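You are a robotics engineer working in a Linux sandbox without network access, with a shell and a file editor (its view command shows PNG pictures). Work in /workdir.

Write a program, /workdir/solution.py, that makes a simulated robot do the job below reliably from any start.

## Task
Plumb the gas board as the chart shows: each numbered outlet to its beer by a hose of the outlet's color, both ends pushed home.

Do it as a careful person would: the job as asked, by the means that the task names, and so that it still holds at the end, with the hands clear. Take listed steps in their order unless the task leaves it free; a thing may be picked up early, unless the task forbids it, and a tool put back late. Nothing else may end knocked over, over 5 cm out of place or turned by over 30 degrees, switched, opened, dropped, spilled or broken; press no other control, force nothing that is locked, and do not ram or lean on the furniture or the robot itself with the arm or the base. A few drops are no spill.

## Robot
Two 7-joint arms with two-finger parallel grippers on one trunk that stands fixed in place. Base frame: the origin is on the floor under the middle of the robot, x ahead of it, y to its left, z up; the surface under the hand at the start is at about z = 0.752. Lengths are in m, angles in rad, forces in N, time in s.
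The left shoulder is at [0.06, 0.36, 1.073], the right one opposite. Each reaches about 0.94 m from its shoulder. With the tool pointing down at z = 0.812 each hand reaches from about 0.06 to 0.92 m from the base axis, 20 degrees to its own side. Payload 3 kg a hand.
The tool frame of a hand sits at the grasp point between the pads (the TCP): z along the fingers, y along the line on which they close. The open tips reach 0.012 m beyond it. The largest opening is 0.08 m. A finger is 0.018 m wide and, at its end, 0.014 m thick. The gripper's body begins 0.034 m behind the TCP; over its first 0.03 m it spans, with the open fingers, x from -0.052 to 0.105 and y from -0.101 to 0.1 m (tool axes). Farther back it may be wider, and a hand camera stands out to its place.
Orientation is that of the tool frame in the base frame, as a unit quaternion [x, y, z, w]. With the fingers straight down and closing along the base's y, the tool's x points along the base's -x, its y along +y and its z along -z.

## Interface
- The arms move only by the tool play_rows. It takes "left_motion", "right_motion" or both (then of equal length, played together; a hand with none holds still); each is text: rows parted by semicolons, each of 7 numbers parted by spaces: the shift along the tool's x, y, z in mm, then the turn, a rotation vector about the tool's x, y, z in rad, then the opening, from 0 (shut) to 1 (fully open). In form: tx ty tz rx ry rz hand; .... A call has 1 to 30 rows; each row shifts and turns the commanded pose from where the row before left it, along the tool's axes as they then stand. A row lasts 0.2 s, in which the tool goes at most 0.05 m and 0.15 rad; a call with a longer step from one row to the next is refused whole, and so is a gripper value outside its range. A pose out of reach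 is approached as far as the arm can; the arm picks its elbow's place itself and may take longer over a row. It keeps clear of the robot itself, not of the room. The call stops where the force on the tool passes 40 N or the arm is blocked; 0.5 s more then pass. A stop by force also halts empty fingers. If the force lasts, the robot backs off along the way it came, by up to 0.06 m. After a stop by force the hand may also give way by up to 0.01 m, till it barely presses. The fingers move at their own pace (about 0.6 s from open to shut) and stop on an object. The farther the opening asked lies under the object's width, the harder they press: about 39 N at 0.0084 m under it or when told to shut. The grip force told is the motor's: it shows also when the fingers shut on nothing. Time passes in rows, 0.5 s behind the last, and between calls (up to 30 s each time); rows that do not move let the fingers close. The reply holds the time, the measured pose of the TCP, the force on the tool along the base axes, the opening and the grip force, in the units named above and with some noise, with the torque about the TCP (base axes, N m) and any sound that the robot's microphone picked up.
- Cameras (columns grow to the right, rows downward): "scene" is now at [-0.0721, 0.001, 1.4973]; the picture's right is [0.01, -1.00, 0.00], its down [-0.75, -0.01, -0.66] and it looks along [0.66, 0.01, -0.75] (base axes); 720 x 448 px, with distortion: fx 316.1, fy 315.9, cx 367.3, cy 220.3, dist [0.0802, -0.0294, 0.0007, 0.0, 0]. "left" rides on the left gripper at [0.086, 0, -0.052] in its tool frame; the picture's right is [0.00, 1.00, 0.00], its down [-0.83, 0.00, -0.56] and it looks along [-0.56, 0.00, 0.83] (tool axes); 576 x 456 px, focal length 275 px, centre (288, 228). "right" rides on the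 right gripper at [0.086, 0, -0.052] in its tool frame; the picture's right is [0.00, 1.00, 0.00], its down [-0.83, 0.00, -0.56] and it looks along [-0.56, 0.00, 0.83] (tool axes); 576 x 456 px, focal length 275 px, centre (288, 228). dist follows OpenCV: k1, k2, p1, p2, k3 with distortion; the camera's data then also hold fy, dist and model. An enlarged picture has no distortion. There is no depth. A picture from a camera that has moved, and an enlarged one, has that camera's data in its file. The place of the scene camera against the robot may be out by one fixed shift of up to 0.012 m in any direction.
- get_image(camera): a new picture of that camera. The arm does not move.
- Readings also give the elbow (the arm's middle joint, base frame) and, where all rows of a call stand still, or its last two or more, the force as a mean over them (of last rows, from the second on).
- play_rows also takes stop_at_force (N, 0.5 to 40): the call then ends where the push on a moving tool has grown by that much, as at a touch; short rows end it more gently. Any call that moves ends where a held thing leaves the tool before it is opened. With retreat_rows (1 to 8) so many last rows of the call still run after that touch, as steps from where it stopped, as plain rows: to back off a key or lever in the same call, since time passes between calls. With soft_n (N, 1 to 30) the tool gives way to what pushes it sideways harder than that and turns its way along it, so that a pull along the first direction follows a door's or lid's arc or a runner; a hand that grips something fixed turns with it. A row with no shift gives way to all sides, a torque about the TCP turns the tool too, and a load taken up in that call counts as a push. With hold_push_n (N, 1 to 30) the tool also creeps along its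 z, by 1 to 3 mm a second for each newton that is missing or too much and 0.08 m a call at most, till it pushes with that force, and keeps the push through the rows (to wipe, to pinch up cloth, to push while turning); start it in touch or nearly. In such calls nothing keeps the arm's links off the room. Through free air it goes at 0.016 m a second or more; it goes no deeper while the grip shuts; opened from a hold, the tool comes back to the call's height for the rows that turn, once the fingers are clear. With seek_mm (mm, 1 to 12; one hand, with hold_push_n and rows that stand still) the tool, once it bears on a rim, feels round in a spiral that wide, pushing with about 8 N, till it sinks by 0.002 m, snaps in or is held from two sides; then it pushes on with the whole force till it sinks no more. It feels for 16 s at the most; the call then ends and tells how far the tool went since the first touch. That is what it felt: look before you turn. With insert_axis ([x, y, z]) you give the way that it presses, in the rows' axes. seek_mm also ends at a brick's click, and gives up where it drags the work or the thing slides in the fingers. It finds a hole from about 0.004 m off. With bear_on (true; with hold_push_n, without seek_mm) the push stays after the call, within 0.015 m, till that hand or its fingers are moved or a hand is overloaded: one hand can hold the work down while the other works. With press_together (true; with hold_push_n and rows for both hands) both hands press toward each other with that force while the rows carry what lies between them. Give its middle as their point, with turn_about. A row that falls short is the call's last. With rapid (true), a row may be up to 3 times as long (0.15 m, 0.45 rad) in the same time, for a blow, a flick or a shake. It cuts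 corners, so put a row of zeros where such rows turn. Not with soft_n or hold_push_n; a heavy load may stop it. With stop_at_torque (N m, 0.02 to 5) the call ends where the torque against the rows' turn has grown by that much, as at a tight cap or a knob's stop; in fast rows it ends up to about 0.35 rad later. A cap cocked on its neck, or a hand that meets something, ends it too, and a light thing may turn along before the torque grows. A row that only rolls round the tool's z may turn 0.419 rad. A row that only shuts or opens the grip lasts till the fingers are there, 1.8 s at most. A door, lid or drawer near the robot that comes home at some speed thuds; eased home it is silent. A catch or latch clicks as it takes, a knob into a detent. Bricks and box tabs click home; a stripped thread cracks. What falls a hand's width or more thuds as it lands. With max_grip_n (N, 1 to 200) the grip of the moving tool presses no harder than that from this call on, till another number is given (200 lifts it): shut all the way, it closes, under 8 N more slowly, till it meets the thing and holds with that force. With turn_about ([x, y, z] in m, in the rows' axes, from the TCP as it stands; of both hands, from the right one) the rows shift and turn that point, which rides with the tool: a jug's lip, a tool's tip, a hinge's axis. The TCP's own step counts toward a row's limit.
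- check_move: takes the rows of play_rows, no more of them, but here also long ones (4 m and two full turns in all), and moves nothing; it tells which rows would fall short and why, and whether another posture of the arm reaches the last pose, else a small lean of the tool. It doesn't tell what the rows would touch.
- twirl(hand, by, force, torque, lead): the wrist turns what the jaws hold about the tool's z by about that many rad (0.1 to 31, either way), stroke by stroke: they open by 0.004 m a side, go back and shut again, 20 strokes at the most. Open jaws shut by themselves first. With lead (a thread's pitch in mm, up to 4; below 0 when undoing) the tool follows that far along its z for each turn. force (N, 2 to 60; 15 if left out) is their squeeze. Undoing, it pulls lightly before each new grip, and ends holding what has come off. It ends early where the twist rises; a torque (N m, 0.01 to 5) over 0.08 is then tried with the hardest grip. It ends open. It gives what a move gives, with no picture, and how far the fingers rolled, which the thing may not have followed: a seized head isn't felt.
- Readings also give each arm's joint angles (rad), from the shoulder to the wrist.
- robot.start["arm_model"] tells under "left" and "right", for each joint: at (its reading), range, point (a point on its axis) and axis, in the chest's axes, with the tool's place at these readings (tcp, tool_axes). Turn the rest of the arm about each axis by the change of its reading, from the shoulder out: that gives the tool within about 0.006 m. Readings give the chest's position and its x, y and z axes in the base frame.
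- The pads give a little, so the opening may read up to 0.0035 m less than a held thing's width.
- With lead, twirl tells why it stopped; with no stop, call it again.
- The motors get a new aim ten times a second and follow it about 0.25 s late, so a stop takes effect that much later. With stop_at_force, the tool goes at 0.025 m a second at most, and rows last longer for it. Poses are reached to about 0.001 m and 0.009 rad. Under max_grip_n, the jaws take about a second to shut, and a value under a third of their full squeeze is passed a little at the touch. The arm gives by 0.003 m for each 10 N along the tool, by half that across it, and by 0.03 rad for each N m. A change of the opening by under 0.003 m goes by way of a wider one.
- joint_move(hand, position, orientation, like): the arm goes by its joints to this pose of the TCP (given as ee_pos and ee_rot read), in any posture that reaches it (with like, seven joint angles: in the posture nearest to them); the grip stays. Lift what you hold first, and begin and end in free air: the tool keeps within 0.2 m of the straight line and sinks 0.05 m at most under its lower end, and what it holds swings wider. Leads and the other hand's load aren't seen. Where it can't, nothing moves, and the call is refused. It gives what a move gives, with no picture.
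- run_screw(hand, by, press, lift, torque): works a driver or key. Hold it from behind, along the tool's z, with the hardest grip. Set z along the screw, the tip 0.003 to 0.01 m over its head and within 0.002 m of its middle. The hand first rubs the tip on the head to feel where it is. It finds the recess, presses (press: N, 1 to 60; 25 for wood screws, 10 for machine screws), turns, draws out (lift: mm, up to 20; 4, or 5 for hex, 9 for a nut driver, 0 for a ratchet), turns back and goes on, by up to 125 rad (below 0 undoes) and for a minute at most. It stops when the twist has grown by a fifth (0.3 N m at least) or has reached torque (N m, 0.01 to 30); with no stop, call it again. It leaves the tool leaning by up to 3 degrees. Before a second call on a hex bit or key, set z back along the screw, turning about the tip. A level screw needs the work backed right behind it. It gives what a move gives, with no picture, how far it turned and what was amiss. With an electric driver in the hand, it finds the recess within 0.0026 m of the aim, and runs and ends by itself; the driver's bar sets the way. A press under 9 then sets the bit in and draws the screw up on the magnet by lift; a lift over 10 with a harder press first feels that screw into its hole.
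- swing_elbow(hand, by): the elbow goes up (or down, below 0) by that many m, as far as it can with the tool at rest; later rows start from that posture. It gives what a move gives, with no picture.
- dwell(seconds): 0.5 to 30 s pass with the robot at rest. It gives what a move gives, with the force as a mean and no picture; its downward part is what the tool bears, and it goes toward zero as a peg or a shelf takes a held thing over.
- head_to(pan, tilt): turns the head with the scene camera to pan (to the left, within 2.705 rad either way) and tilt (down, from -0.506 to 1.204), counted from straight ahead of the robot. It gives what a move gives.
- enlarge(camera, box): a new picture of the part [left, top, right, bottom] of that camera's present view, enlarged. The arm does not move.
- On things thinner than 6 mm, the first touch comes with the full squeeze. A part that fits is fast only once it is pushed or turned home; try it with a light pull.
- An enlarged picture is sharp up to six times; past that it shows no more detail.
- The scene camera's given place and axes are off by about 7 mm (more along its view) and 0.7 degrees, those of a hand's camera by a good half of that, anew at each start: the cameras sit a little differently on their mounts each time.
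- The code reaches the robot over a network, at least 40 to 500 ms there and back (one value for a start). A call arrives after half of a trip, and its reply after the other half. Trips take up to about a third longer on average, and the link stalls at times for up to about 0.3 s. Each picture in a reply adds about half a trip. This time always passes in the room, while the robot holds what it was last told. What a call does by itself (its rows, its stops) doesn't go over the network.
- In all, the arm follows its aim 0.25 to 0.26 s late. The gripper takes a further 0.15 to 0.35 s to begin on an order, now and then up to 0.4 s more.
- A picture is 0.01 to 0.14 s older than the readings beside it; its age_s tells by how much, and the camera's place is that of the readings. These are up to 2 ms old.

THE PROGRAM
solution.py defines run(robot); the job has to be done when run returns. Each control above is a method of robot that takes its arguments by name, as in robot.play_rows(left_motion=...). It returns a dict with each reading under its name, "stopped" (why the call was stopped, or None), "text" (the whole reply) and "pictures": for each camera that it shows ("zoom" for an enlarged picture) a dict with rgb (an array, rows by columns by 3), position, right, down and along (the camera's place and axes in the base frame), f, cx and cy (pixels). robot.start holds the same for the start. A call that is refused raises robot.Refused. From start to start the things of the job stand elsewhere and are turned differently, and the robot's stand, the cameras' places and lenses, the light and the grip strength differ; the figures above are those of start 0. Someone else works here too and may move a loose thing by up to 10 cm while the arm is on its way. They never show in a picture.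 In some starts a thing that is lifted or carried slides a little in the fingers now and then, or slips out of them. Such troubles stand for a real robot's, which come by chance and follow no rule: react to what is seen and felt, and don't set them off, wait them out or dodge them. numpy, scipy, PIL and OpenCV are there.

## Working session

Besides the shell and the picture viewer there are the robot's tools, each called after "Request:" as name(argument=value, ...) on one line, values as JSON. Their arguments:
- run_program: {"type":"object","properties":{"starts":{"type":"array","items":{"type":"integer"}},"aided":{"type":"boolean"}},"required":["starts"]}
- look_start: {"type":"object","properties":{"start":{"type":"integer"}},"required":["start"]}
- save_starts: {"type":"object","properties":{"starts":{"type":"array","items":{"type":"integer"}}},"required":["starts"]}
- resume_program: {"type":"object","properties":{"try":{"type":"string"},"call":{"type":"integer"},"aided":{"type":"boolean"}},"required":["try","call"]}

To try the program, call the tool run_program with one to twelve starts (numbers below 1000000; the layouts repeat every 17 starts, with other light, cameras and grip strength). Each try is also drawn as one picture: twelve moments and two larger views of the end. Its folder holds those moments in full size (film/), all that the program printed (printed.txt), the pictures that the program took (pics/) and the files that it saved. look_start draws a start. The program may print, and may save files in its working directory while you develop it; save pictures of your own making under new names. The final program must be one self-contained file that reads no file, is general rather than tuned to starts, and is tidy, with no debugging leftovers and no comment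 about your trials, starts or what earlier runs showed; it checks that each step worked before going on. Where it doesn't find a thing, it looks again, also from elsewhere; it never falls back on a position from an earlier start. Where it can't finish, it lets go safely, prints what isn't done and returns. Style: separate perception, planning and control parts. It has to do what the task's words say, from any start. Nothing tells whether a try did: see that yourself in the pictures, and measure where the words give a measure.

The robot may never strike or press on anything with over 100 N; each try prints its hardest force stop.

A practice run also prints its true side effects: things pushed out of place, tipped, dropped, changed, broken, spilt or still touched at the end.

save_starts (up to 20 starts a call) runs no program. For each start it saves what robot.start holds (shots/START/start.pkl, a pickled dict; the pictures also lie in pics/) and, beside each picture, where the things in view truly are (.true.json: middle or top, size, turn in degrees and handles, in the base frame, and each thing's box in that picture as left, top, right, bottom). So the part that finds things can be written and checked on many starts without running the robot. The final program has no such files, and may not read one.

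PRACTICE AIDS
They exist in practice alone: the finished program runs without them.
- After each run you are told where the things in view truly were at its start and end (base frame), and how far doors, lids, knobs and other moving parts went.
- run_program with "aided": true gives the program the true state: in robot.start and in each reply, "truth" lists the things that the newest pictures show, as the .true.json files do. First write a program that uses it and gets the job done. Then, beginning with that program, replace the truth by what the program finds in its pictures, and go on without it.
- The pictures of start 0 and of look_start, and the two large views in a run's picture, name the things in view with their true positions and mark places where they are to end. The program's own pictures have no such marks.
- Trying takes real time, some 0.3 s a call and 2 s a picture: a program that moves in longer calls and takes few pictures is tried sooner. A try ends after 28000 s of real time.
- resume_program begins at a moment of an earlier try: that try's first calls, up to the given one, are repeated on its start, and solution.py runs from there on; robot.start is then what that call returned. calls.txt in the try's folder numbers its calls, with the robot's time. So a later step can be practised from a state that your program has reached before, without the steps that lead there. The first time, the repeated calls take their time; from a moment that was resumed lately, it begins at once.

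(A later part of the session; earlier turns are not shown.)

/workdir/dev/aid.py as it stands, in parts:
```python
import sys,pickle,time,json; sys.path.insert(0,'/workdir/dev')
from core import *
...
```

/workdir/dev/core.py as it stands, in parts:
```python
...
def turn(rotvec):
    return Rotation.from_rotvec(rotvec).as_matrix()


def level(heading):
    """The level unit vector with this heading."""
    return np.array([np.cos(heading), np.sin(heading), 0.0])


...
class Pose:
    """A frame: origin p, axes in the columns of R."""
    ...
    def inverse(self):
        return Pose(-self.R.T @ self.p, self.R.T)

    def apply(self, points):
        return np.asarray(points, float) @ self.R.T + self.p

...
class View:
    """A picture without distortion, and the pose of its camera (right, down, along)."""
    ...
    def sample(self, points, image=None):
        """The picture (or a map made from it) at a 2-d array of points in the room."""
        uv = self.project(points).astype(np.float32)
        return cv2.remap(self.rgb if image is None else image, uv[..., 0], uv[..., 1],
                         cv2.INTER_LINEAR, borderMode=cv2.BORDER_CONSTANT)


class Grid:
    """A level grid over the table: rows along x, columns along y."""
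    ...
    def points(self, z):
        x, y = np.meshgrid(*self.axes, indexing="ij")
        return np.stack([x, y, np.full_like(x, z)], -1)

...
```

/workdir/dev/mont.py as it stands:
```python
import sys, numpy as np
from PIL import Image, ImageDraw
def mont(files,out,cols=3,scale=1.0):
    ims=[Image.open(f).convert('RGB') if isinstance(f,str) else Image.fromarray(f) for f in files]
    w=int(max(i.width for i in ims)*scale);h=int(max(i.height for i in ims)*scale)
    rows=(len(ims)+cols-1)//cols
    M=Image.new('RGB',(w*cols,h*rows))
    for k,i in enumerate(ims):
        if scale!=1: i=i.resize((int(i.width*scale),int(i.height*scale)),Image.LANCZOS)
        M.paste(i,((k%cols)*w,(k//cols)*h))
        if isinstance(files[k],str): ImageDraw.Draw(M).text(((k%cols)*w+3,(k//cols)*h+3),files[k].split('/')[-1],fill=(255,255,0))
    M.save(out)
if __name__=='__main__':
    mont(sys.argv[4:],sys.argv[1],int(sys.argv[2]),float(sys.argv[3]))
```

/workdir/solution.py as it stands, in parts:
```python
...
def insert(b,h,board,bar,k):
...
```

```bash
cd /workdir; ls runs/007_start2 runs/007_start2/film | head -60; cut -c1-250 runs/007_start2/printed.txt | head -120
```

```text
runs/007_start2:
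D.pkl
calls.txt
film
film.png
pics
printed.txt
solution.py

runs/007_start2/film:
00_0s.png
01_29s.png
02_51s.png
03_81s.png
04_103s.png
05_133s.png
06_157s.png
07_206s.png
08_242s.png
09_309s.png
10_366s.png
11_453s.png
board [ 0.6537 -0.0305  0.7493] -0.003603513503770057 {'scene': 2, 'left': 24, 'right': 18} {'scene': array([-0.0016, -0.0039,  0.007 , -0.005 ,  0.0014, -0.0163]), 'left': array([-0.0002, -0.0016,  0.0033,  0.0033,  0.0022,  0.0025]), 'right': array
== (0, 2) [0.4699 0.259  0.748 ]
[58.2] above left off [ 0.0003 -0.0003 -0.0009] F [-0.4, -0.8, -0.2]  op 0.0342   []
[63.6] down left off [0.     0.0006 0.0001] F [0.4, 0.1, -0.4]  op 0.0342   []
[65.2] grip left off [0.     0.0002 0.0001] F [-0.8, 0.0, 0.4] [-0.04, -0.06, 0.03] op 0.0166   []
[74.2] over left off [ 0.0002  0.0006 -0.0001] F [0.3, 0.4, -0.3]  op 0.0166   []
[78.0] pre left off [-0.0009 -0.0002  0.0007] F [-0.1, 1.1, 0.4]  op 0.0166   []
[80.6] push left off [ 0.0009 -0.0002  0.0008] F [0.1, 0.3, 0.2]  op 0.0166   []
  tip [0.0009 0.0238 0.0008]
loose [(array([ 0.1187,  0.1169, -0.0013]), np.float64(96.00000000000001), 89), (array([0.0194, 0.0893, 0.0107]), np.float64(115.0), 90)]
[96.2] above right off [0. 0. 0.] F [0.2, -0.3, -0.8]  op 0.0337   ['right hand out of reach, approached as far as the arm can: row 22 (row 22: the arm is stretched; short by 0.018 m and 0.0 rad)']
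[101.3] down right off [0. 0. 0.] F [0.2, -0.3, 0.0]  op 0.0337   ['right hand out of reach, approached as far as the arm can: row 2 (row 2: the arm is stretched; short by 0.024 m and 0.0 rad)']
[103.0] grip right off [0.     0.     0.0001] F [-0.7, 0.0, 1.2] [0.0, 0.02, -0.04] op 0.0   []
[104.2] over right off [0. 0. 0.] F [0.1, 0.1, 0.1]  op 0.0   ['right hand out of reach, approached as far as the arm can: row 1 (row 1: the arm is stretched; short by 0.019 m and 0.0 rad)']
[110.7] low right off [ 0.0006  0.0006 -0.0002] F [0.5, -0.4, -0.9]  op 0.0   []
[111.9] pre right off [ 0.0011  0.0004 -0.0014] F [-0.1, 0.0, 0.4]  op 0.0   []
[114.5] push right off [ 0.0007  0.0035 -0.0008] F [1.7, 6.9, -0.7]  op 0.0   []
  tip [ 0.0007 -0.0205 -0.001 ]
== (1, 0) [0.7034 0.2923 0.748 ]
[129.9] above left off [ 0.0004  0.0026 -0.0004] F [-0.4, -0.2, -0.5]  op 0.0335   []
[135.5] down left off [0.    0.001 0.   ] F [0.6, 0.4, -0.8]  op 0.0335   []
[136.9] grip left off [0.     0.0011 0.    ] F [0.0, -0.3, -0.8] [-0.08, -0.04, 0.14] op 0.0169   []
[145.5] over left off [-0.0005  0.0007 -0.0009] F [-0.4, 0.4, -0.7]  op 0.0169   []
[149.3] pre left off [ 0.0005  0.0006 -0.0023] F [-0.4, -1.2, -0.1]  op 0.0169   []
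[152.0] push left off [0. 0. 0.] F [-3.8, 8.3, 2.8]  op 0.0169 snap stopped in row 1 (left hand): the force on the tool changed by as much as was asked; the commanded pose now lies on the row's line, as far along as the tool got []
  tip [0.     0.0146 0.0013]
loose [(array([ 0.1187,  0.1169, -0.0013]), np.float64(96.00000000000001), 89), (array([0.0194, 0.0893, 0.0107]), np.float64(115.0), 90), (array([-0.0255,  0.0838,  0.0107]), np.float64(108.0), 90)]
[168.7] above right off [0. 0. 0.] F [1.2, -0.4, 0.7]  op 0.0339   ['right hand out of reach, approached as far as the arm can: row 22 (row 22: the arm is stretched; short by 0.018 m and 0.0 rad)']
[173.5] down right off [0. 0. 0.] F [-0.5, 0.3, 0.7]  op 0.0339   ['right hand out of reach, approached as far as the arm can: row 1 (row 1: the arm is stretched; short by 0.009 m and 0.0 rad)']
[175.0] grip right off [-0.0001 -0.0001 -0.0002] F [0.0, -0.5, -0.5] [-0.03, 0.09, -0.14] op 0.0   []
[176.1] over right off [0. 0. 0.] F [-0.2, 0.0, 0.9]  op 0.0   ['right hand out of reach, approached as far as the arm can: row 1 (row 1: the arm is stretched; short by 0.02 m and 0.0 rad)']
[177.9] low right off [0. 0. 0.] F [-0.7, 0.7, -0.5]  op 0.0   ['right hand out of reach, approached as far as the arm can: row 2 (row 2: the arm is stretched; short by 0.004 m and 0.07 rad)']
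[179.6] pre right off [0. 0. 0.] F [0.4, 0.2, 0.2]  op 0.0   ['right hand out of reach, approached as far as the arm can: row 3 (row 3: the arm is stretched; short by 0.008 m and 0.14 rad)']
[182.2] push right off [0. 0. 0.] F [0.2, -0.1, 0.2]  op 0.0   ['right hand out of reach, approached as far as the arm can: row 4 (row 4: the arm is stretched; short by 0.009 m and 0.122 rad)']
  tip [-0.0325  0.2081  0.036 ]
[195.1] seek right off [0. 0. 0.] F [0.4, 0.2, 0.4] [-0.1, -0.09, 0.04] op 0.0   ['right hand out of reach, approached as far as the arm can: row 2 (row 2: joint 4 at its end (1 is at the shoulder); short by 0.0 m and 0.0 rad)']
  tip [-0.0706  0.251   0.0321]
== (3, 3) [ 0.5783 -0.3255  0.748 ]
[203.7] above right off [0. 0. 0.] F [-0.2, -0.9, -0.4]  op 0.0338   ['right hand out of reach, approached as far as the arm can: row 1 (row 1: joint 4 at its end (1 is at the shoulder); short by 0.02 m and 0.052 rad)']
[208.2] down right off [0. 0. 0.] F [0.3, 0.1, -0.5]  op 0.0338   ['right hand out of reach, approached as far as the arm can: row 1 (row 1: joint 4 at its end (1 is at the shoulder); short by 0.019 m and 0.052 rad)']
[209.7] grip right off [ 0.0002 -0.0001  0.0001] F [-0.9, -0.1, 0.5] [0.16, -0.21, 0.05] op 0.0   []
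[217.2] over right off [ 0.0007 -0.0011 -0.0007] F [0.9, -0.4, -0.2]  op 0.0   []
[221.0] pre right off [ 0.0001 -0.0007 -0.0022] F [0.9, 1.1, -0.9]  op 0.0   []
[223.5] push right off [ 0.0005  0.003  -0.0022] F [3.2, 10.7, -3.0]  op 0.0   []
  tip [ 0.0007 -0.0209 -0.0026]
loose [(array([ 0.1187,  0.1169, -0.0013]), np.float64(96.00000000000001), 89), (array([0.0194, 0.0893, 0.0107]), np.float64(115.0), 90), (array([-0.0255,  0.0838,  0.0107]), np.float64(108.0), 90)]
[239.9] above left off [ 0.0011 -0.0034 -0.0007] F [0.4, -0.1, -0.7]  op 0.0338   []
[246.2] down left off [0. 0. 0.] F [-0.3, 0.1, 0.1]  op 0.0338  stopped in row 1 (left hand): the force on the tool changed by as much as was asked; the commanded pose now lies on the row's line, as far along as the tool got []
[247.9] grip left off [0.0001 0.0008 0.0002] F [0.0, -0.2, -0.3] [-0.02, -0.28, 0.04] op 0.0001   []
[253.8] over left off [ 0.0013 -0.      0.0005] F [-0.7, 0.7, 0.5]  op 0.0001   []
[256.0] low left off [0.001  0.001  0.0004] F [0.4, 0.3, 0.2]  op 0.0001   []
[257.2] pre left off [0.0007 0.001  0.0004] F [0.0, 0.3, -0.5]  op 0.0001   []
[259.8] push left off [ 0.0012 -0.0024  0.0012] F [2.0, -5.6, -0.8]  op 0.0001   []
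  tip [0.0011 0.0216 0.0012]
== (2, 5) [ 0.5783 -0.3255  0.748 ]
[275.6] above right off [ 0.0004 -0.0032  0.0027] F [-0.2, 1.2, -0.7]  op 0.0341   []
[281.2] down right off [-0.0007 -0.0037  0.0013] F [-1.0, 0.0, 0.0]  op 0.0341   []
[282.6] grip right off [-0.0008 -0.0036  0.0013] F [-1.1, -0.2, 1.0] [0.05, 0.1, -0.06] op 0.0165   []
[292.5] over right off [ 0.0009 -0.004   0.0022] F [-0.4, 0.0, -0.9]  op 0.0165   []
[296.3] pre right off [ 0.     -0.0022  0.002 ] F [1.0, 2.1, 0.8]  op 0.0165   []
[299.0] push right off [0. 0. 0.] F [1.2, 0.2, 1.1]  op 0.0165 snap stopped in row 1 (right hand): the force on the tool changed by as much as was asked; the commanded pose now lies on the row's line, as far along as the tool got []
  tip [ 0.0007 -0.0119  0.0034]
[305.6] seek right off [0. 0. 0.] F [0.8, 1.8, 0.9] [0.4, 8.28, 1.6] op 0.0165  stopped in row 2 (right hand): it sank and bears again, or is held from two sides; the commanded pose is now the measured one ['the right tool went since the first touch:
  tip [ 0.0008 -0.0119  0.0034]
loose [(array([ 0.1187,  0.1179, -0.0013]), np.float64(96.00000000000001), 89), (array([0.0194, 0.0893, 0.0107]), np.float64(115.0), 90), (array([-0.2188, -0.0568,  0.0007]), np.float64(-126.00000000000003), 82), (array([-0.0255,  0.0838,  0.0107]), 
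[321.1] above left off [0.0015 0.002  0.0008] F [-0.3, -0.4, 0.0]  op 0.0339   []
[326.8] down left off [0. 0. 0.] F [-0.1, 1.3, 1.3]  op 0.0339  stopped in row 1 (left hand): the force on the tool changed by as much as was asked; the commanded pose now lies on the row's line, as far along as the tool got []
[328.3] grip left off [0. 0. 0.] F [-1.6, -0.4, 5.7] [-0.35, -0.25, 1.27] op 0.0  stopped in row 1 (left hand): the force on the tool passed its limit at 40 N (the readings are from after the stop); the commanded pose is now the measured one []
[334.1] over left off [ 0.001  0.002 -0.004] F [-0.3, -0.8, 0.1]  op 0.0   []
[336.5] low left off [-0.0007  0.0017 -0.003 ] F [-0.2, 0.4, 0.7]  op 0.0   []
[337.7] pre left off [ 0.0004  0.0011 -0.004 ] F [-0.5, -0.5, -0.5]  op 0.0   []
[340.4] push left off [-0.0002 -0.0018 -0.0038] F [2.7, -7.0, -0.9]  op 0.0   []
  tip [-0.0002  0.0221 -0.004 ]
== (4, 1) [0.5801 0.226  0.748 ]
[355.6] above left off [ 0.0007 -0.0008 -0.0034] F [-0.6, 0.3, 1.2]  op 0.0339   []
[361.4] down left off [0. 0. 0.] F [-1.1, -0.5, 1.8]  op 0.0344  stopped in row 1 (left hand): the force on the tool passed its limit at 40 N (the readings are from after the stop); the commanded pose is now the measured one []
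[362.9] grip left off [0.     0.0001 0.0001] F [0.3, 0.1, -0.2] [0.09, -0.36, 0.28] op 0.017   []
[372.1] over left off [ 0.0008  0.0008 -0.001 ] F [-0.2, 0.3, -0.5]  op 0.0169   []
[376.2] pre left off [-0.0014  0.002  -0.0003] F [-0.4, 0.6, -0.4]  op 0.0168   []
[378.8] push left off [0. 0. 0.] F [-1.1, 7.9, 4.4]  op 0.0167 snap stopped in row 1 (left hand): the force on the tool changed by as much as was asked; the commanded pose now lies on the row's line, as far along as the tool got []
  tip [0.0002 0.0136 0.0006]
[396.3] seek left off [0. 0. 0.] F [-2.5, -7.3, 1.5] [-0.61, -8.01, 0.84] op 0.0144   ['the left tool went since the first touch: [0.001, 0.0012, 0.0024]']
  tip [-0.0002  0.0146  0.002 ]
loose [(array([-0.1565,  0.0149,  0.0127]), np.float64(131.0), 74)]
[412.0] above right off [0.0006 0.0006 0.0015] F [-0.6, 0.3, -0.5]  op 0.0345   []
[418.1] down right off [0. 0. 0.] F [0.4, -1.4, 2.4]  op 0.0345  stopped in row 1 (right hand): the force on the tool changed by as much as was asked; the commanded pose now lies on the row's line, as far along as the tool got []
[419.6] grip right off [0.0001 0.0003 0.    ] F [0.4, 0.4, 3.4] [0.47, -0.12, 2.87] op 0.0146   []
[424.8] over right off [ 0.0003 -0.0009 -0.0012] F [-0.6, -1.0, -0.9]  op 0.0146   []
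[427.0] low right off [ 0.0001 -0.0006 -0.0005] F [0.3, 0.6, -0.2]  op 0.0146   []
[428.2] pre right off [-0.0001 -0.001  -0.0009] F [-0.5, -0.6, 0.5]  op 0.0146   []
[430.6] push right off [0. 0. 0.] F [1.0, 2.9, 0.0]  op 0.0145  stopped in row 1 (right hand): the force on the tool changed by as much as was asked; the commanded pose now lies on the row's line, as far along as the tool got []
  tip [-0.0003  0.0015 -0.0012]
[442.8] seek right off [0. 0. 0.] F [-0.1, 1.7, -0.1] [-0.09, 8.37, -0.32] op 0.0145  stopped in row 2 (right hand): it sank and bears again, or is held from two sides; the commanded pose is now the measured one ['the right tool went since the first 
  tip [-0.0035 -0.0048 -0.0077]
Traceback (most recent call last):
  File "solution.py", line 34, in run
    try: job(b)
         ~~~^^^
  File "solution.py", line 44, in job
    plug=min(P,key=lambda p:p.p[0]); print('==',pair,plug.p)
ValueError: min() iterable argument is empty
```

View /workdir/runs/007_start2/film.png

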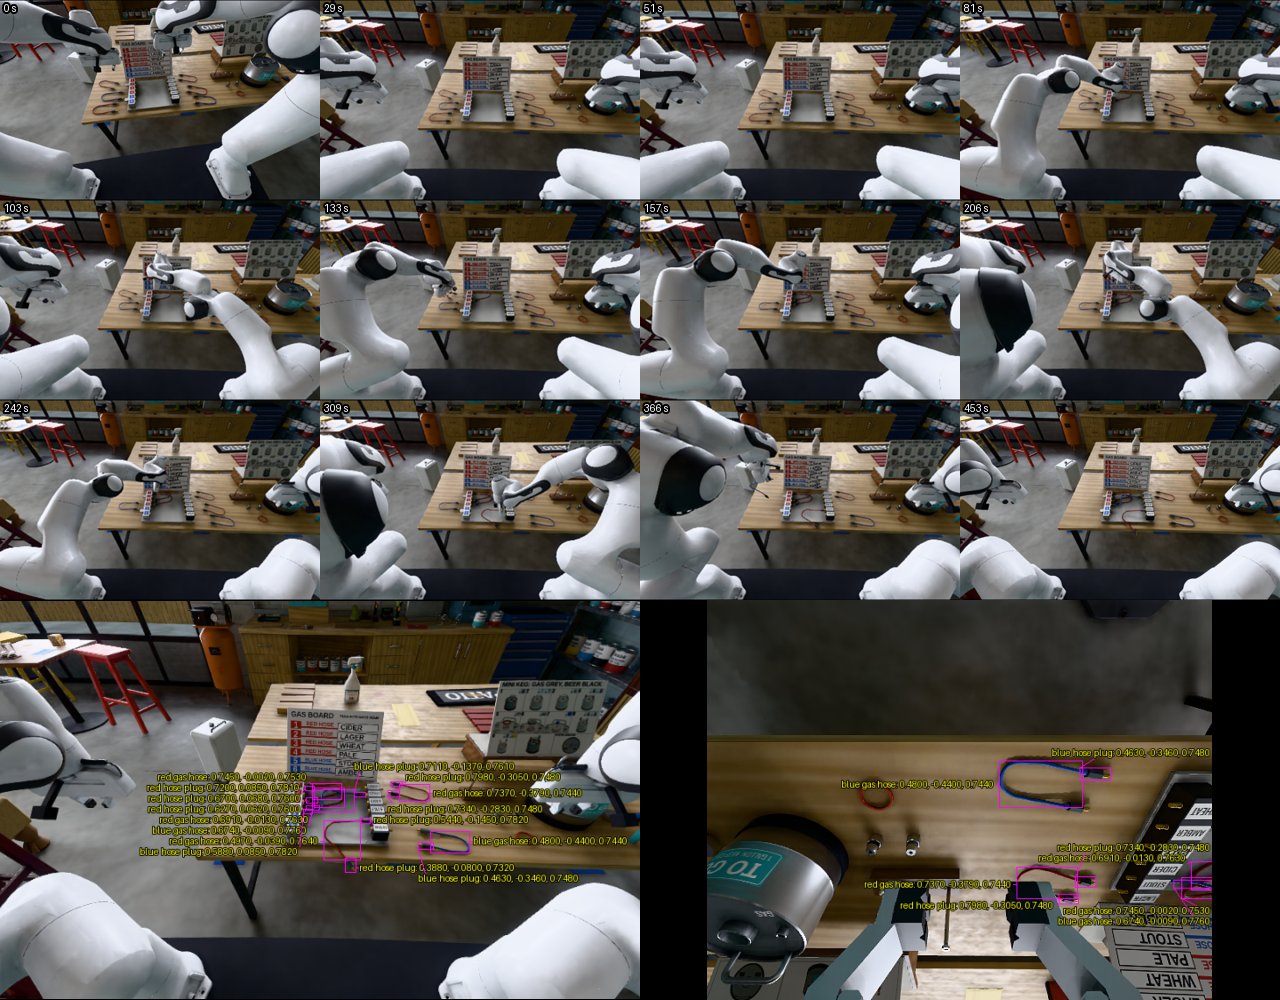

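```bash
cd /workdir; cut -c1-210 runs/007_start9/printed.txt | sed 's/stopped in row/STOP/; s/the force on the tool changed by as much as was asked.*/touch/' | head -120
```

```text
board [ 0.6601 -0.081   0.7514] -0.002735935476520116 {'scene': 12, 'left': 23, 'right': 24} {'scene': array([ 0.0007,  0.0152, -0.0083, -0.0023, -0.0004,  0.0094]), 'left': array([-0.0011, -0.0006, -0.0006,  0
== (0, 2) [0.5087 0.1693 0.748 ]
[54.0] above left off [-0.001  -0.0001  0.0002] F [0.0, -0.7, -0.2]  op 0.0337   []
[58.8] down left off [-0.0003  0.0011 -0.0002] F [-0.6, -0.6, 0.4]  op 0.0337   []
[60.1] grip left off [-0.0004  0.0011 -0.0002] F [1.1, 0.1, 0.6] [-0.14, -0.21, -0.09] op 0.0167   []
[69.1] over left off [0. 0. 0.] F [-1.0, -0.1, -0.4]  op 0.0166   ['left hand out of reach, approached as far as the arm can: row 27 (row 27: the arm is stretched; short by 0.02 m and 0.14 rad)']
[72.6] pre left off [-0.0002 -0.0008  0.0021] F [-0.5, -0.3, 0.0]  op 0.0166   []
[74.6] push left off [0. 0. 0.] F [2.4, -0.2, -0.1]  op 0.0161  STOP 1 (left hand): touch
  tip [-0.0002  0.0036  0.0006]
[84.6] seek left off [0. 0. 0.] F [1.2, 0.0, 0.0] [0.82, -7.88, -0.91] op 0.0149 snap STOP 2 (left hand): it sank and bears again, or is held from two sides; the commanded pose is now the measured one
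  tip [-0.0001  0.0154  0.0003]
loose [(array([0.0145, 0.0805, 0.0096]), np.float64(109.99999999999999), 90)]
[98.5] above right off [-0.0005  0.0008 -0.0003] F [-0.3, 0.4, 0.0]  op 0.0338   []
[103.2] down right off [-0.0019  0.0008  0.0002] F [-0.3, 0.8, 1.2]  op 0.0338   []
[104.5] grip right off [-0.0021  0.0008 -0.0001] F [0.9, -0.2, 0.2] [0.12, 0.16, 0.16] op 0.0147   []
[110.1] over right off [-0.0002  0.0011  0.0002] F [0.1, -0.2, -0.3]  op 0.0147   []
[111.9] low right off [0.0002 0.002  0.0011] F [0.4, 0.3, -0.6]  op 0.0147   []
[113.0] pre right off [-0.0001  0.0013  0.0011] F [-0.3, -0.6, -0.2]  op 0.0147   []
[115.3] push right off [0. 0. 0.] F [2.7, 12.4, -3.4]  op 0.0147 snap  []
  tip [ 0.0005 -0.016  -0.0001]
== (1, 0) [0.7692 0.17   0.748 ]
[129.6] above left off [0.0003 0.002  0.0002] F [0.2, 0.6, -0.3]  op 0.0336   []
[134.3] down left off [ 0.0002 -0.0005  0.0012] F [1.0, -0.4, -0.1]  op 0.0336   []
[135.8] grip left off [ 0.0002 -0.0004  0.0011] F [0.3, -0.5, -0.2] [-0.2, -0.02, -0.09] op 0.0164   []
[144.6] over left off [0.0001 0.0009 0.0002] F [-0.2, 0.1, -0.6]  op 0.0164   []
[148.1] pre left off [0.0007 0.0012 0.0006] F [0.2, -0.1, -0.1]  op 0.0164   []
[150.2] push left off [0. 0. 0.] F [1.7, -14.6, -1.8]  op 0.0164 snap  []
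  tip [-0.0004  0.0164  0.0009]
loose [(array([-0.024 ,  0.0873,  0.0086]), np.float64(106.99999999999999), 90)]
[164.2] above right off [0. 0. 0.] F [0.7, -0.3, 0.5]  op 0.0335   []
[168.8] down right off [ 0.0008 -0.001   0.0015] F [-0.5, 0.7, -0.2]  op 0.0335   []
[170.3] grip right off [ 0.0008 -0.001   0.0016] F [-0.3, -0.2, 0.6] [0.16, 0.08, 0.01] op 0.0159   []
[176.0] over right off [-0.0012 -0.0003  0.0022] F [0.3, -0.3, -0.9]  op 0.0147   []
[177.8] low right off [-0.0005 -0.0002  0.0013] F [0.7, 0.7, -0.5]  op 0.0147   []
[179.0] pre right off [-0.0001 -0.0008  0.0014] F [1.0, -0.1, 0.1]  op 0.0147   []
[180.9] push right off [0. 0. 0.] F [1.5, 1.1, -3.1]  op 0.0147  STOP 1 (right hand): touch
  tip [-0.0007  0.0012  0.0005]
[185.1] seek right off [0. 0. 0.] F [1.0, 0.2, -0.5] [1.09, 7.55, -2.83] op 0.0147 snap STOP 2 (right hand): it sank and bears again, or is held from two sides; the commanded pose is now the measured 
  tip [ 0.0006 -0.0126 -0.0011]
== (3, 3) [ 0.6344 -0.4183  0.748 ]
[197.8] above right off [0.0014 0.0009 0.0014] F [0.1, 0.1, 0.0]  op 0.0338   []
[202.5] down right off [-0.0002 -0.0006  0.0009] F [0.7, 1.3, 0.1]  op 0.0338   []
[203.8] grip right off [-0.0002 -0.0006  0.0009] F [0.3, 0.0, 0.6] [0.15, 0.06, 0.17] op 0.0163   []
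[211.8] over right off [-0.0004  0.0002 -0.0009] F [0.9, 0.3, -0.4]  op 0.0163   []
[215.3] pre right off [ 0.0004 -0.0017 -0.0013] F [-0.2, -0.3, -0.2]  op 0.0163   []
[217.8] push right off [0. 0. 0.] F [0.2, -0.4, 2.0]  op 0.0163 snap STOP 1 (right hand): touch
  tip [ 0.0005 -0.0142  0.0005]
loose [(array([-0.106 , -0.0895,  0.0086]), np.float64(-103.00000000000001), 90)]
[232.4] above left off [-0.0026 -0.0006 -0.0007] F [0.4, -0.7, 0.0]  op 0.0345   []
[237.2] down left off [-0.0014 -0.001  -0.0009] F [-0.7, 2.1, 2.6]  op 0.0345   []
[238.6] grip left off [-0.0015 -0.0011 -0.0009] F [-0.5, 0.1, 2.7] [-0.57, 0.25, 2.61] op 0.0165   []
[244.3] over left off [ 0.0002 -0.0009 -0.0015] F [-0.4, 0.1, -0.4]  op 0.0159   []
[246.2] low left off [-0.0003 -0.0002 -0.0016] F [-1.2, 0.4, -0.2]  op 0.016   []
[247.3] pre left off [-0.0005 -0.0012 -0.0015] F [0.4, 1.4, -0.2]  op 0.016   []
[249.5] push left off [0. 0. 0.] F [4.0, -13.5, -1.3]  op 0.016 snap  []
  tip [-0.0003  0.0172 -0.0008]
== (2, 5) [ 0.7734 -0.3489  0.748 ]
[264.0] above right off [-0.0003  0.0006 -0.0033] F [-0.3, -0.3, -0.2]  op 0.0343   []
[268.6] down right off [-0.0006 -0.0002 -0.001 ] F [-1.0, 0.1, 3.8]  op 0.0343   []
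[269.9] grip right off [ 0.0003 -0.0006 -0.0009] F [1.7, -0.6, 3.6] [0.55, 0.79, 4.06] op 0.0166   []
[278.3] over right off [ 0.0016  0.0037 -0.0025] F [-0.5, 0.9, -1.0]  op 0.0165   []
[281.8] pre right off [ 0.0001 -0.0001 -0.0018] F [-1.1, -0.2, 0.1]  op 0.0165   []
[284.0] push right off [0. 0. 0.] F [-0.1, -7.7, 0.6]  op 0.0165 snap STOP 1 (right hand): touch
  tip [-0.0001 -0.0135 -0.0018]
[289.8] seek right off [0. 0. 0.] F [-1.1, 0.1, -0.5] [-0.17, 8.06, -0.92] op 0.0165  STOP 2 (right hand): it sank and bears again, or is held from two sides; the commanded pose is now the measured on
  tip [-0.     -0.0138 -0.0016]
loose [(array([-0.2293, -0.0152, -0.0934]), np.float64(-126.00000000000003), 26)]
[303.7] above left off [-0.0015  0.0017 -0.0031] F [0.7, -1.1, 0.3]  op 0.0341   []
[308.1] down left off [0. 0. 0.] F [-4.9, 2.2, 2.5]  op 0.0329  STOP 1 (left hand): touch
[309.4] grip left off [ 0.0017 -0.0007 -0.0003] F [0.4, -0.2, -1.4] [-1.05, 0.1, 0.54] op 0.0001   []
[314.4] over left off [ 0.0018  0.0011 -0.0019] F [0.2, 0.6, 0.5]  op 0.0001   []
[316.3] low left off [ 0.0029  0.0004 -0.0015] F [-0.5, 0.4, -0.8]  op 0.0001   []
[317.4] pre left off [ 0.0028 -0.0003 -0.0017] F [0.3, 0.1, 0.2]  op 0.0001   []
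[319.6] push left off [ 0.0015 -0.0015 -0.0013] F [3.8, -5.6, -2.0]  op 0.0001   []
  tip [ 0.0015  0.0225 -0.0014]
== (4, 1) [0.651  0.2189 0.748 ]
[333.5] above left off [ 0.0013 -0.0003 -0.0008] F [-0.1, 0.2, 0.5]  op 0.034   []
[338.1] down left off [ 0.0032 -0.001   0.0001] F [-0.2, 0.3, -0.8]  op 0.034   []
[339.5] grip left off [ 0.0031 -0.001   0.0001] F [0.6, 0.3, 1.2] [-0.05, 0.04, 0.02] op 0.0164   []
[348.2] over left off [ 0.0027 -0.0015 -0.0012] F [-0.7, 0.0, 0.1]  op 0.0164   []
[351.7] pre left off [ 0.0027 -0.0016 -0.0007] F [-0.6, 0.3, -0.6]  op 0.0164   []
[353.9] push left off [0. 0. 0.] F [-2.5, -10.2, -1.8]  op 0.0164 snap  []
  tip [-0.0004  0.0164  0.    ]
loose [(array([-0.1669,  0.0673, -0.0014]), np.float64(115.0), 75)]
[367.5] above right off [-0.0016  0.0011  0.0022] F [0.6, -0.6, 0.1]  op 0.0342   []
[372.4] down right off [0. 0. 0.] F [0.4, -0.4, 0.0]  op 0.0342  STOP 1 (right hand): touch
[373.7] grip right off [0.     0.     0.0001] F [0.6, 0.9, 0.1] [-0.15, 0.17, 0.26] op 0.0156   []
[379.0] over right off [-0.0014 -0.0008 -0.0013] F [-4.6, 1.0, 1.3]  op 0.0161   []
[380.9] low right off [-0.001  -0.0004 -0.0008] F [-0.7, 1.2, 0.6]  op 0.0162   []
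[382.0] pre right off [-0.0015  0.0006 -0.0012] F [-0.7, 1.2, -0.3]  op 0.0162   []
[384.0] push right off [0. 0. 0.] F [-1.3, 1.5, 0.7]  op 0.0162  STOP 1 (right hand): touch
  tip [-0.0014 -0.0005 -0.0009]
[387.9] seek right off [0. 0. 0.] F [-0.7, 4.0, -0.5] [-0.9, 8.37, -0.66] op 0.0154  STOP 2 (right hand): it sank and bears again, or is held from two sides; the commanded pose is now the measured one
  tip [-0.004  -0.0073 -0.0029]
Traceback (most recent call last):
  File "solution.py", line 34, in run
    try: job(b)
         ~~~^^^
  File "solution.py", line 44, in job
    plug=min(P,key=lambda p:p.p[0]); print('==',pair,plug.p)
ValueError: min() iterable argument is empty
```

```bash
cd /workdir; cat > dev/show.py <<'EOF'
import sys,pickle; sys.path.insert(0,'/workdir/dev')
from core import *
from mont import mont
import __main__
__main__.Pose=Pose
def load(d):
    D=pickle.load(open(f'/workdir/runs/{d}/D.pkl','rb'))
    for e in D['log']:
        e['pic']['rgb']=cv2.imdecode(e['pic']['rgb'],1)
    return D
def label(im,t):
    im=np.ascontiguousarray(im).copy(); cv2.putText(im,t,(4,16),0,0.55,(255,255,0),1,cv2.LINE_AA); return im
if __name__=='__main__':
    D=load(sys.argv[1]); L=D['log']
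    if len(sys.argv)==2:
        print([(i,e['tag'],e['camera']) for i,e in enumerate(L)])
    else:
        idx=[int(a) for a in sys.argv[4:]]
        mont([label(L[i]['pic']['rgb'],f"{i} {L[i]['tag']} {L[i]['camera']}") for i in idx],'/workdir/tmp/m.png',int(sys.argv[2]),float(sys.argv[3]))
EOF
python3 dev/show.py 007_start2; python3 dev/show.py 007_start2 3 0.8 11 12 13 14 15 16 17
```

```text
[(0, '', 'scene'), (1, '', 'scene'), (2, '', 'scene'), (3, '', 'left'), (4, '', 'left'), (5, '', 'left'), (6, '', 'left'), (7, '', 'right'), (8, '', 'right'), (9, '', 'right'), (10, '', 'right'), (11, 'survey', 'scene'), (12, 'above', 'left'), (13, 'near', 'left'), (14, 'held', 'left'), (15, 'pre', 'left'), (16, 'home', 'left'), (17, 'survey', 'scene'), (18, 'above', 'right'), (19, 'near', 'right'), (20, 'held', 'right'), (21, 'pre', 'right'), (22, 'home', 'right'), (23, 'survey', 'scene'), (24, 'above', 'left'), (25, 'near', 'left'), (26, 'held', 'left'), (27, 'pre', 'left'), (28, 'home', 'left'), (29, 'survey', 'scene'), (30, 'above', 'right'), (31, 'near', 'right'), (32, 'held', 'right'), (33, 'pre', 'right'), (34, 'home', 'right'), (35, 'survey', 'scene'), (36, 'above', 'right'), (37, 'near', 'right'), (38, 'held', 'right'), (39, 'pre', 'right'), (40, 'home', 'right'), (41, 'survey', 'scene'), (42, 'above', 'left'), (43, 'near', 'left'), (44, 'held', 'left'), (45, 'pre', 'left'), (46, 'home', 'left'), (47, 'survey', 'scene'), (48, 'above', 'right'), (49, 'near', 'right'), (50, 'held', 'right'), (51, 'pre', 'right'), (52, 'home', 'right'), (53, 'survey', 'scene'), (54, 'above', 'left'), (55, 'near', 'left'), (56, 'held', 'left'), (57, 'pre', 'left'), (58, 'home', 'left'), (59, 'survey', 'scene'), (60, 'above', 'left'), (61, 'near', 'left'), (62, 'held', 'left'), (63, 'pre',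 'left'), (64, 'home', 'left'), (65, 'survey', 'scene'), (66, 'above', 'right'), (67, 'near', 'right'), (68, 'held', 'right'), (69, 'pre', 'right'), (70, 'home', 'right'), (71, 'survey', 'scene')]
```

View /workdir/tmp/m.png

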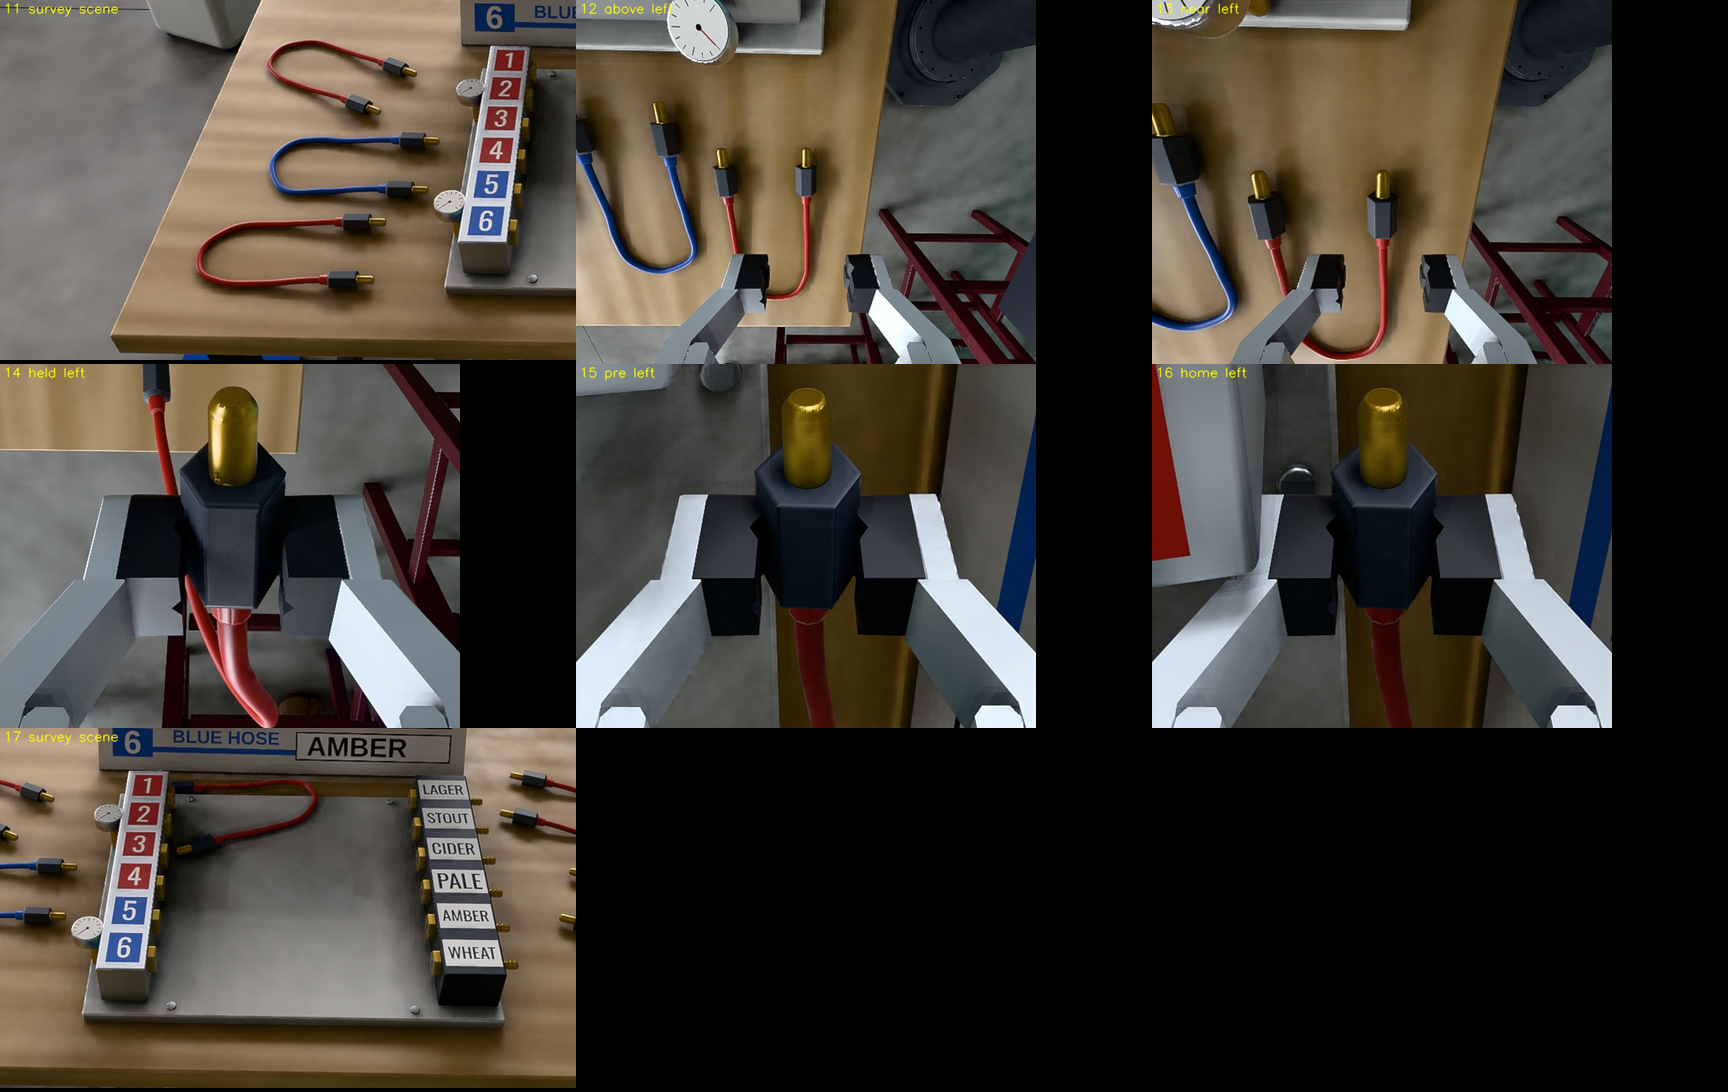

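```bash
cd /workdir; cat > tmp/a.py <<'EOF'
import sys; sys.path.insert(0,'/workdir/dev')
from show import *
np.set_printoptions(precision=3,suppress=True)
for d in ['007_start9','007_start11']:
    D=load(d)
    for i,e in enumerate(D['log']):
        if e['tag']=='held':
            v=View(e['pic'])
            print(d,i,e['camera'],[(t['name'][:4],t['centre'],t['yaw'],t['tilt']) for t in e['truth'] if 'plug' in t['name'] and t['centre'][2]>0.80])
print([t for t in e['truth']][:3])
EOF
python3 tmp/a.py; python3 dev/show.py 007_start11 3 0.8 23 35 47 59 65 71
```

```text
007_start9 14 left [('red ', [0.511, 0.161, 1.025], -156.0, 90), ('red ', [0.528, 0.251, 0.839], -84.0, 27)]
007_start9 20 right [('red ', [0.682, -0.163, 0.827], 179.0, 91)]
007_start9 26 left [('red ', [0.769, 0.163, 1.027], -174.0, 90), ('red ', [0.811, 0.236, 0.841], -105.0, 30)]
007_start9 32 right [('red ', [0.768, -0.168, 0.83], 178.0, 93)]
007_start9 38 right [('red ', [0.631, -0.411, 1.025], 26.0, 90), ('red ', [0.707, -0.447, 0.843], -40.0, 31)]
007_start9 44 left [('red ', [0.639, 0.003, 0.826], 0.0, 91)]
007_start9 50 right [('red ', [0.772, -0.337, 1.028], 10.0, 90), ('red ', [0.837, -0.397, 0.843], -58.0, 29)]
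007_start9 56 left []
007_start9 62 left [('blue', [0.654, 0.212, 1.028], -173.0, 90), ('blue', [0.694, 0.293, 0.839], -97.0, 27)]
007_start9 68 right [('blue', [0.726, -0.166, 0.818], 180.0, 84)]
007_start11 14 left [('red ', [0.458, 0.384, 1.027], 173.0, 90), ('red ', [0.53, 0.423, 0.861], -130.0, 39)]
007_start11 20 right [('red ', [0.632, -0.017, 0.827], 180.0, 90)]
007_start11 26 left [('red ', [0.701, 0.326, 1.029], 161.0, 90), ('red ', [0.778, 0.356, 0.857], -140.0, 36)]
007_start11 32 right [('red ', [0.721, -0.014, 0.827], -180.0, 91)]
007_start11 38 right [('red ', [0.577, -0.238, 1.029], -4.0, 90), ('red ', [0.637, -0.3, 0.855], -64.0, 34)]
007_start11 44 left [('red ', [0.591, 0.153, 0.814], -20.0, 48)]
007_start11 50 right [('red ', [0.702, -0.246, 1.03], -11.0, 94), ('red ', [0.745, -0.311, 0.845], -78.0, 34)]
007_start11 56 left []
007_start11 62 left [('blue', [0.582, 0.344, 1.03], -169.0, 90), ('blue', [0.629, 0.414, 0.854], -106.0, 33)]
007_start11 68 right [('blue', [0.679, -0.019, 0.826], 178.0, 88)]
[{'name': 'red gas hose', 'centre': [0.704, 0.055, 0.769], 'corners': [[0.632, -0.023, 0.782], [0.632, -0.023, 0.782], [0.72, 0.163, 0.782], [0.72, 0.163, 0.782]], 'top_z': 0.782}, {'name': 'red hose plug', 'centre': [0.72, 0.185, 0.782], 'size': [0.018, 0.016, 0.049], 'yaw': 0.0, 'tilt': 90, 'foot_top_z': [0.773, 0.791]}, {'name': 'red hose plug', 'centre': [0.632, -0.045, 0.782], 'size': [0.018, 0.016, 0.049], 'yaw': 180.0, 'tilt': 90, 'foot_top_z': [0.772, 0.792]}]
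```

View /workdir/tmp/m.png

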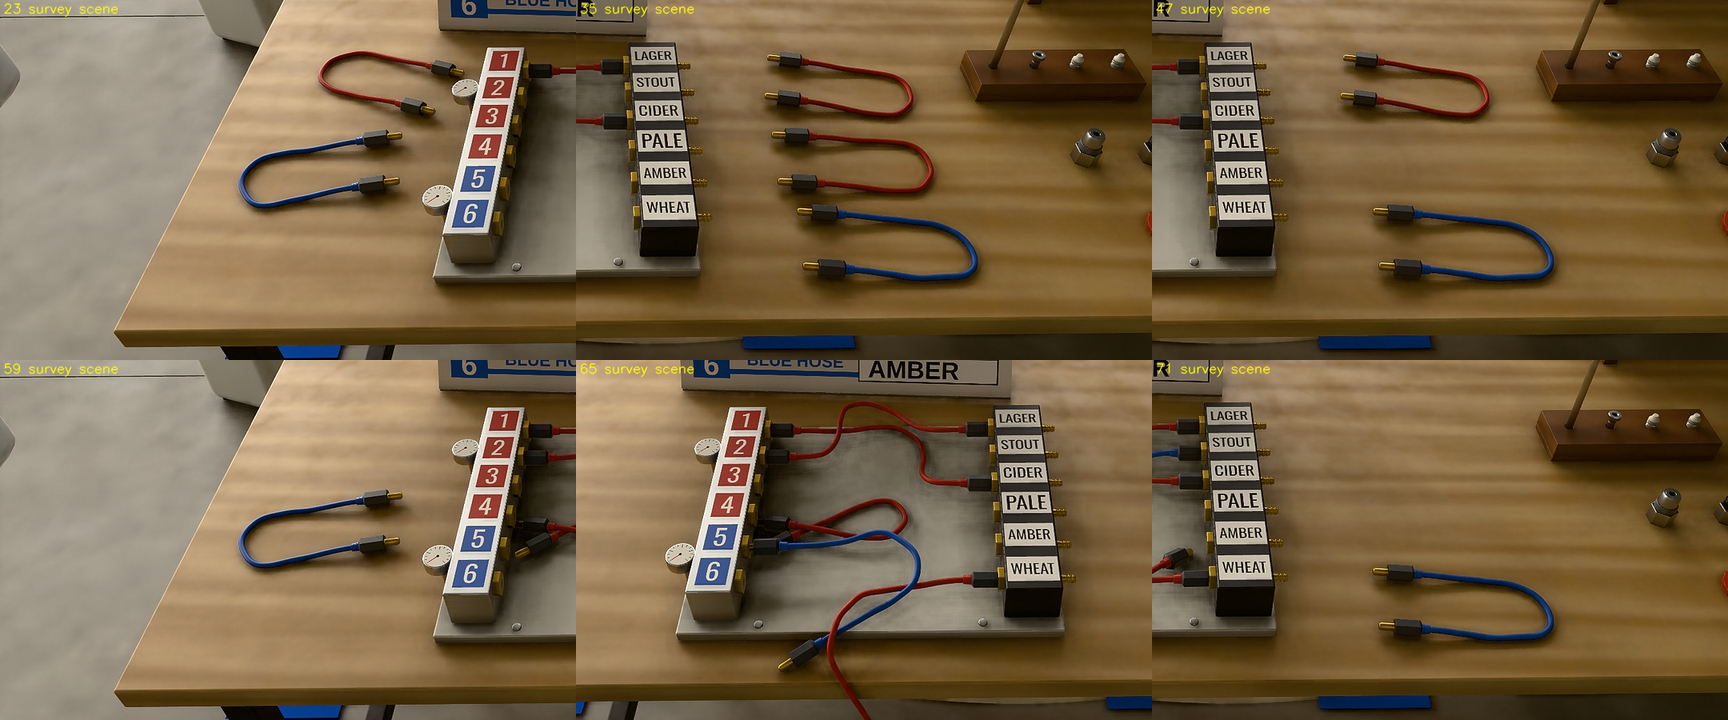

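```bash
cd /workdir; cat > tmp/a.py <<'EOF'
import sys; sys.path.insert(0,'/workdir/dev')
from show import *
np.set_printoptions(precision=4,suppress=True)
D=load('007_start9'); L=D['log']
out=[]
for i in [13,25,37,61]:
    e=L[i]; v=View(e['pic'],D['err'][e['camera']])
    tcp=(v.told@CAMERA.inverse()).p
    t=min([t for t in e['truth'] if 'plug' in t['name']],key=lambda t:np.linalg.norm(np.array(t['centre'])-tcp))
    h=np.radians(t['yaw']+90); P=Pose(np.array(t['centre'])-0.008*level(h),turn(UP*h)); print(t)
    g=Grid((-0.04,-0.02),(0.04,0.02),0.0001)
    im=v.sample(P.apply(g.points(0))).transpose(1,0,2).copy()
    for x in range(0,800,50): cv2.line(im,(x,0),(x,20 if x%100 else 40),(0,255,0),1)
    for y in range(0,400,50): cv2.line(im,(0,y),(20,y),(0,255,0),1)
    out.append(im)
mont(out,'/workdir/tmp/m.png',2,1)
EOF
python3 tmp/a.py
```

```text
{'name': 'red hose plug', 'centre': [0.512, 0.162, 0.748], 'size': [0.018, 0.016, 0.049], 'yaw': -156.0, 'tilt': 90, 'foot_top_z': [0.74, 0.756]}
{'name': 'red hose plug', 'centre': [0.77, 0.162, 0.748], 'size': [0.018, 0.016, 0.049], 'yaw': -174.0, 'tilt': 90, 'foot_top_z': [0.74, 0.756]}
{'name': 'red hose plug', 'centre': [0.631, -0.411, 0.748], 'size': [0.018, 0.016, 0.049], 'yaw': 25.0, 'tilt': 90, 'foot_top_z': [0.74, 0.756]}
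{'name': 'blue hose plug', 'centre': [0.652, 0.211, 0.748], 'size': [0.018, 0.016, 0.049], 'yaw': -173.0, 'tilt': 90, 'foot_top_z': [0.74, 0.756]}
```

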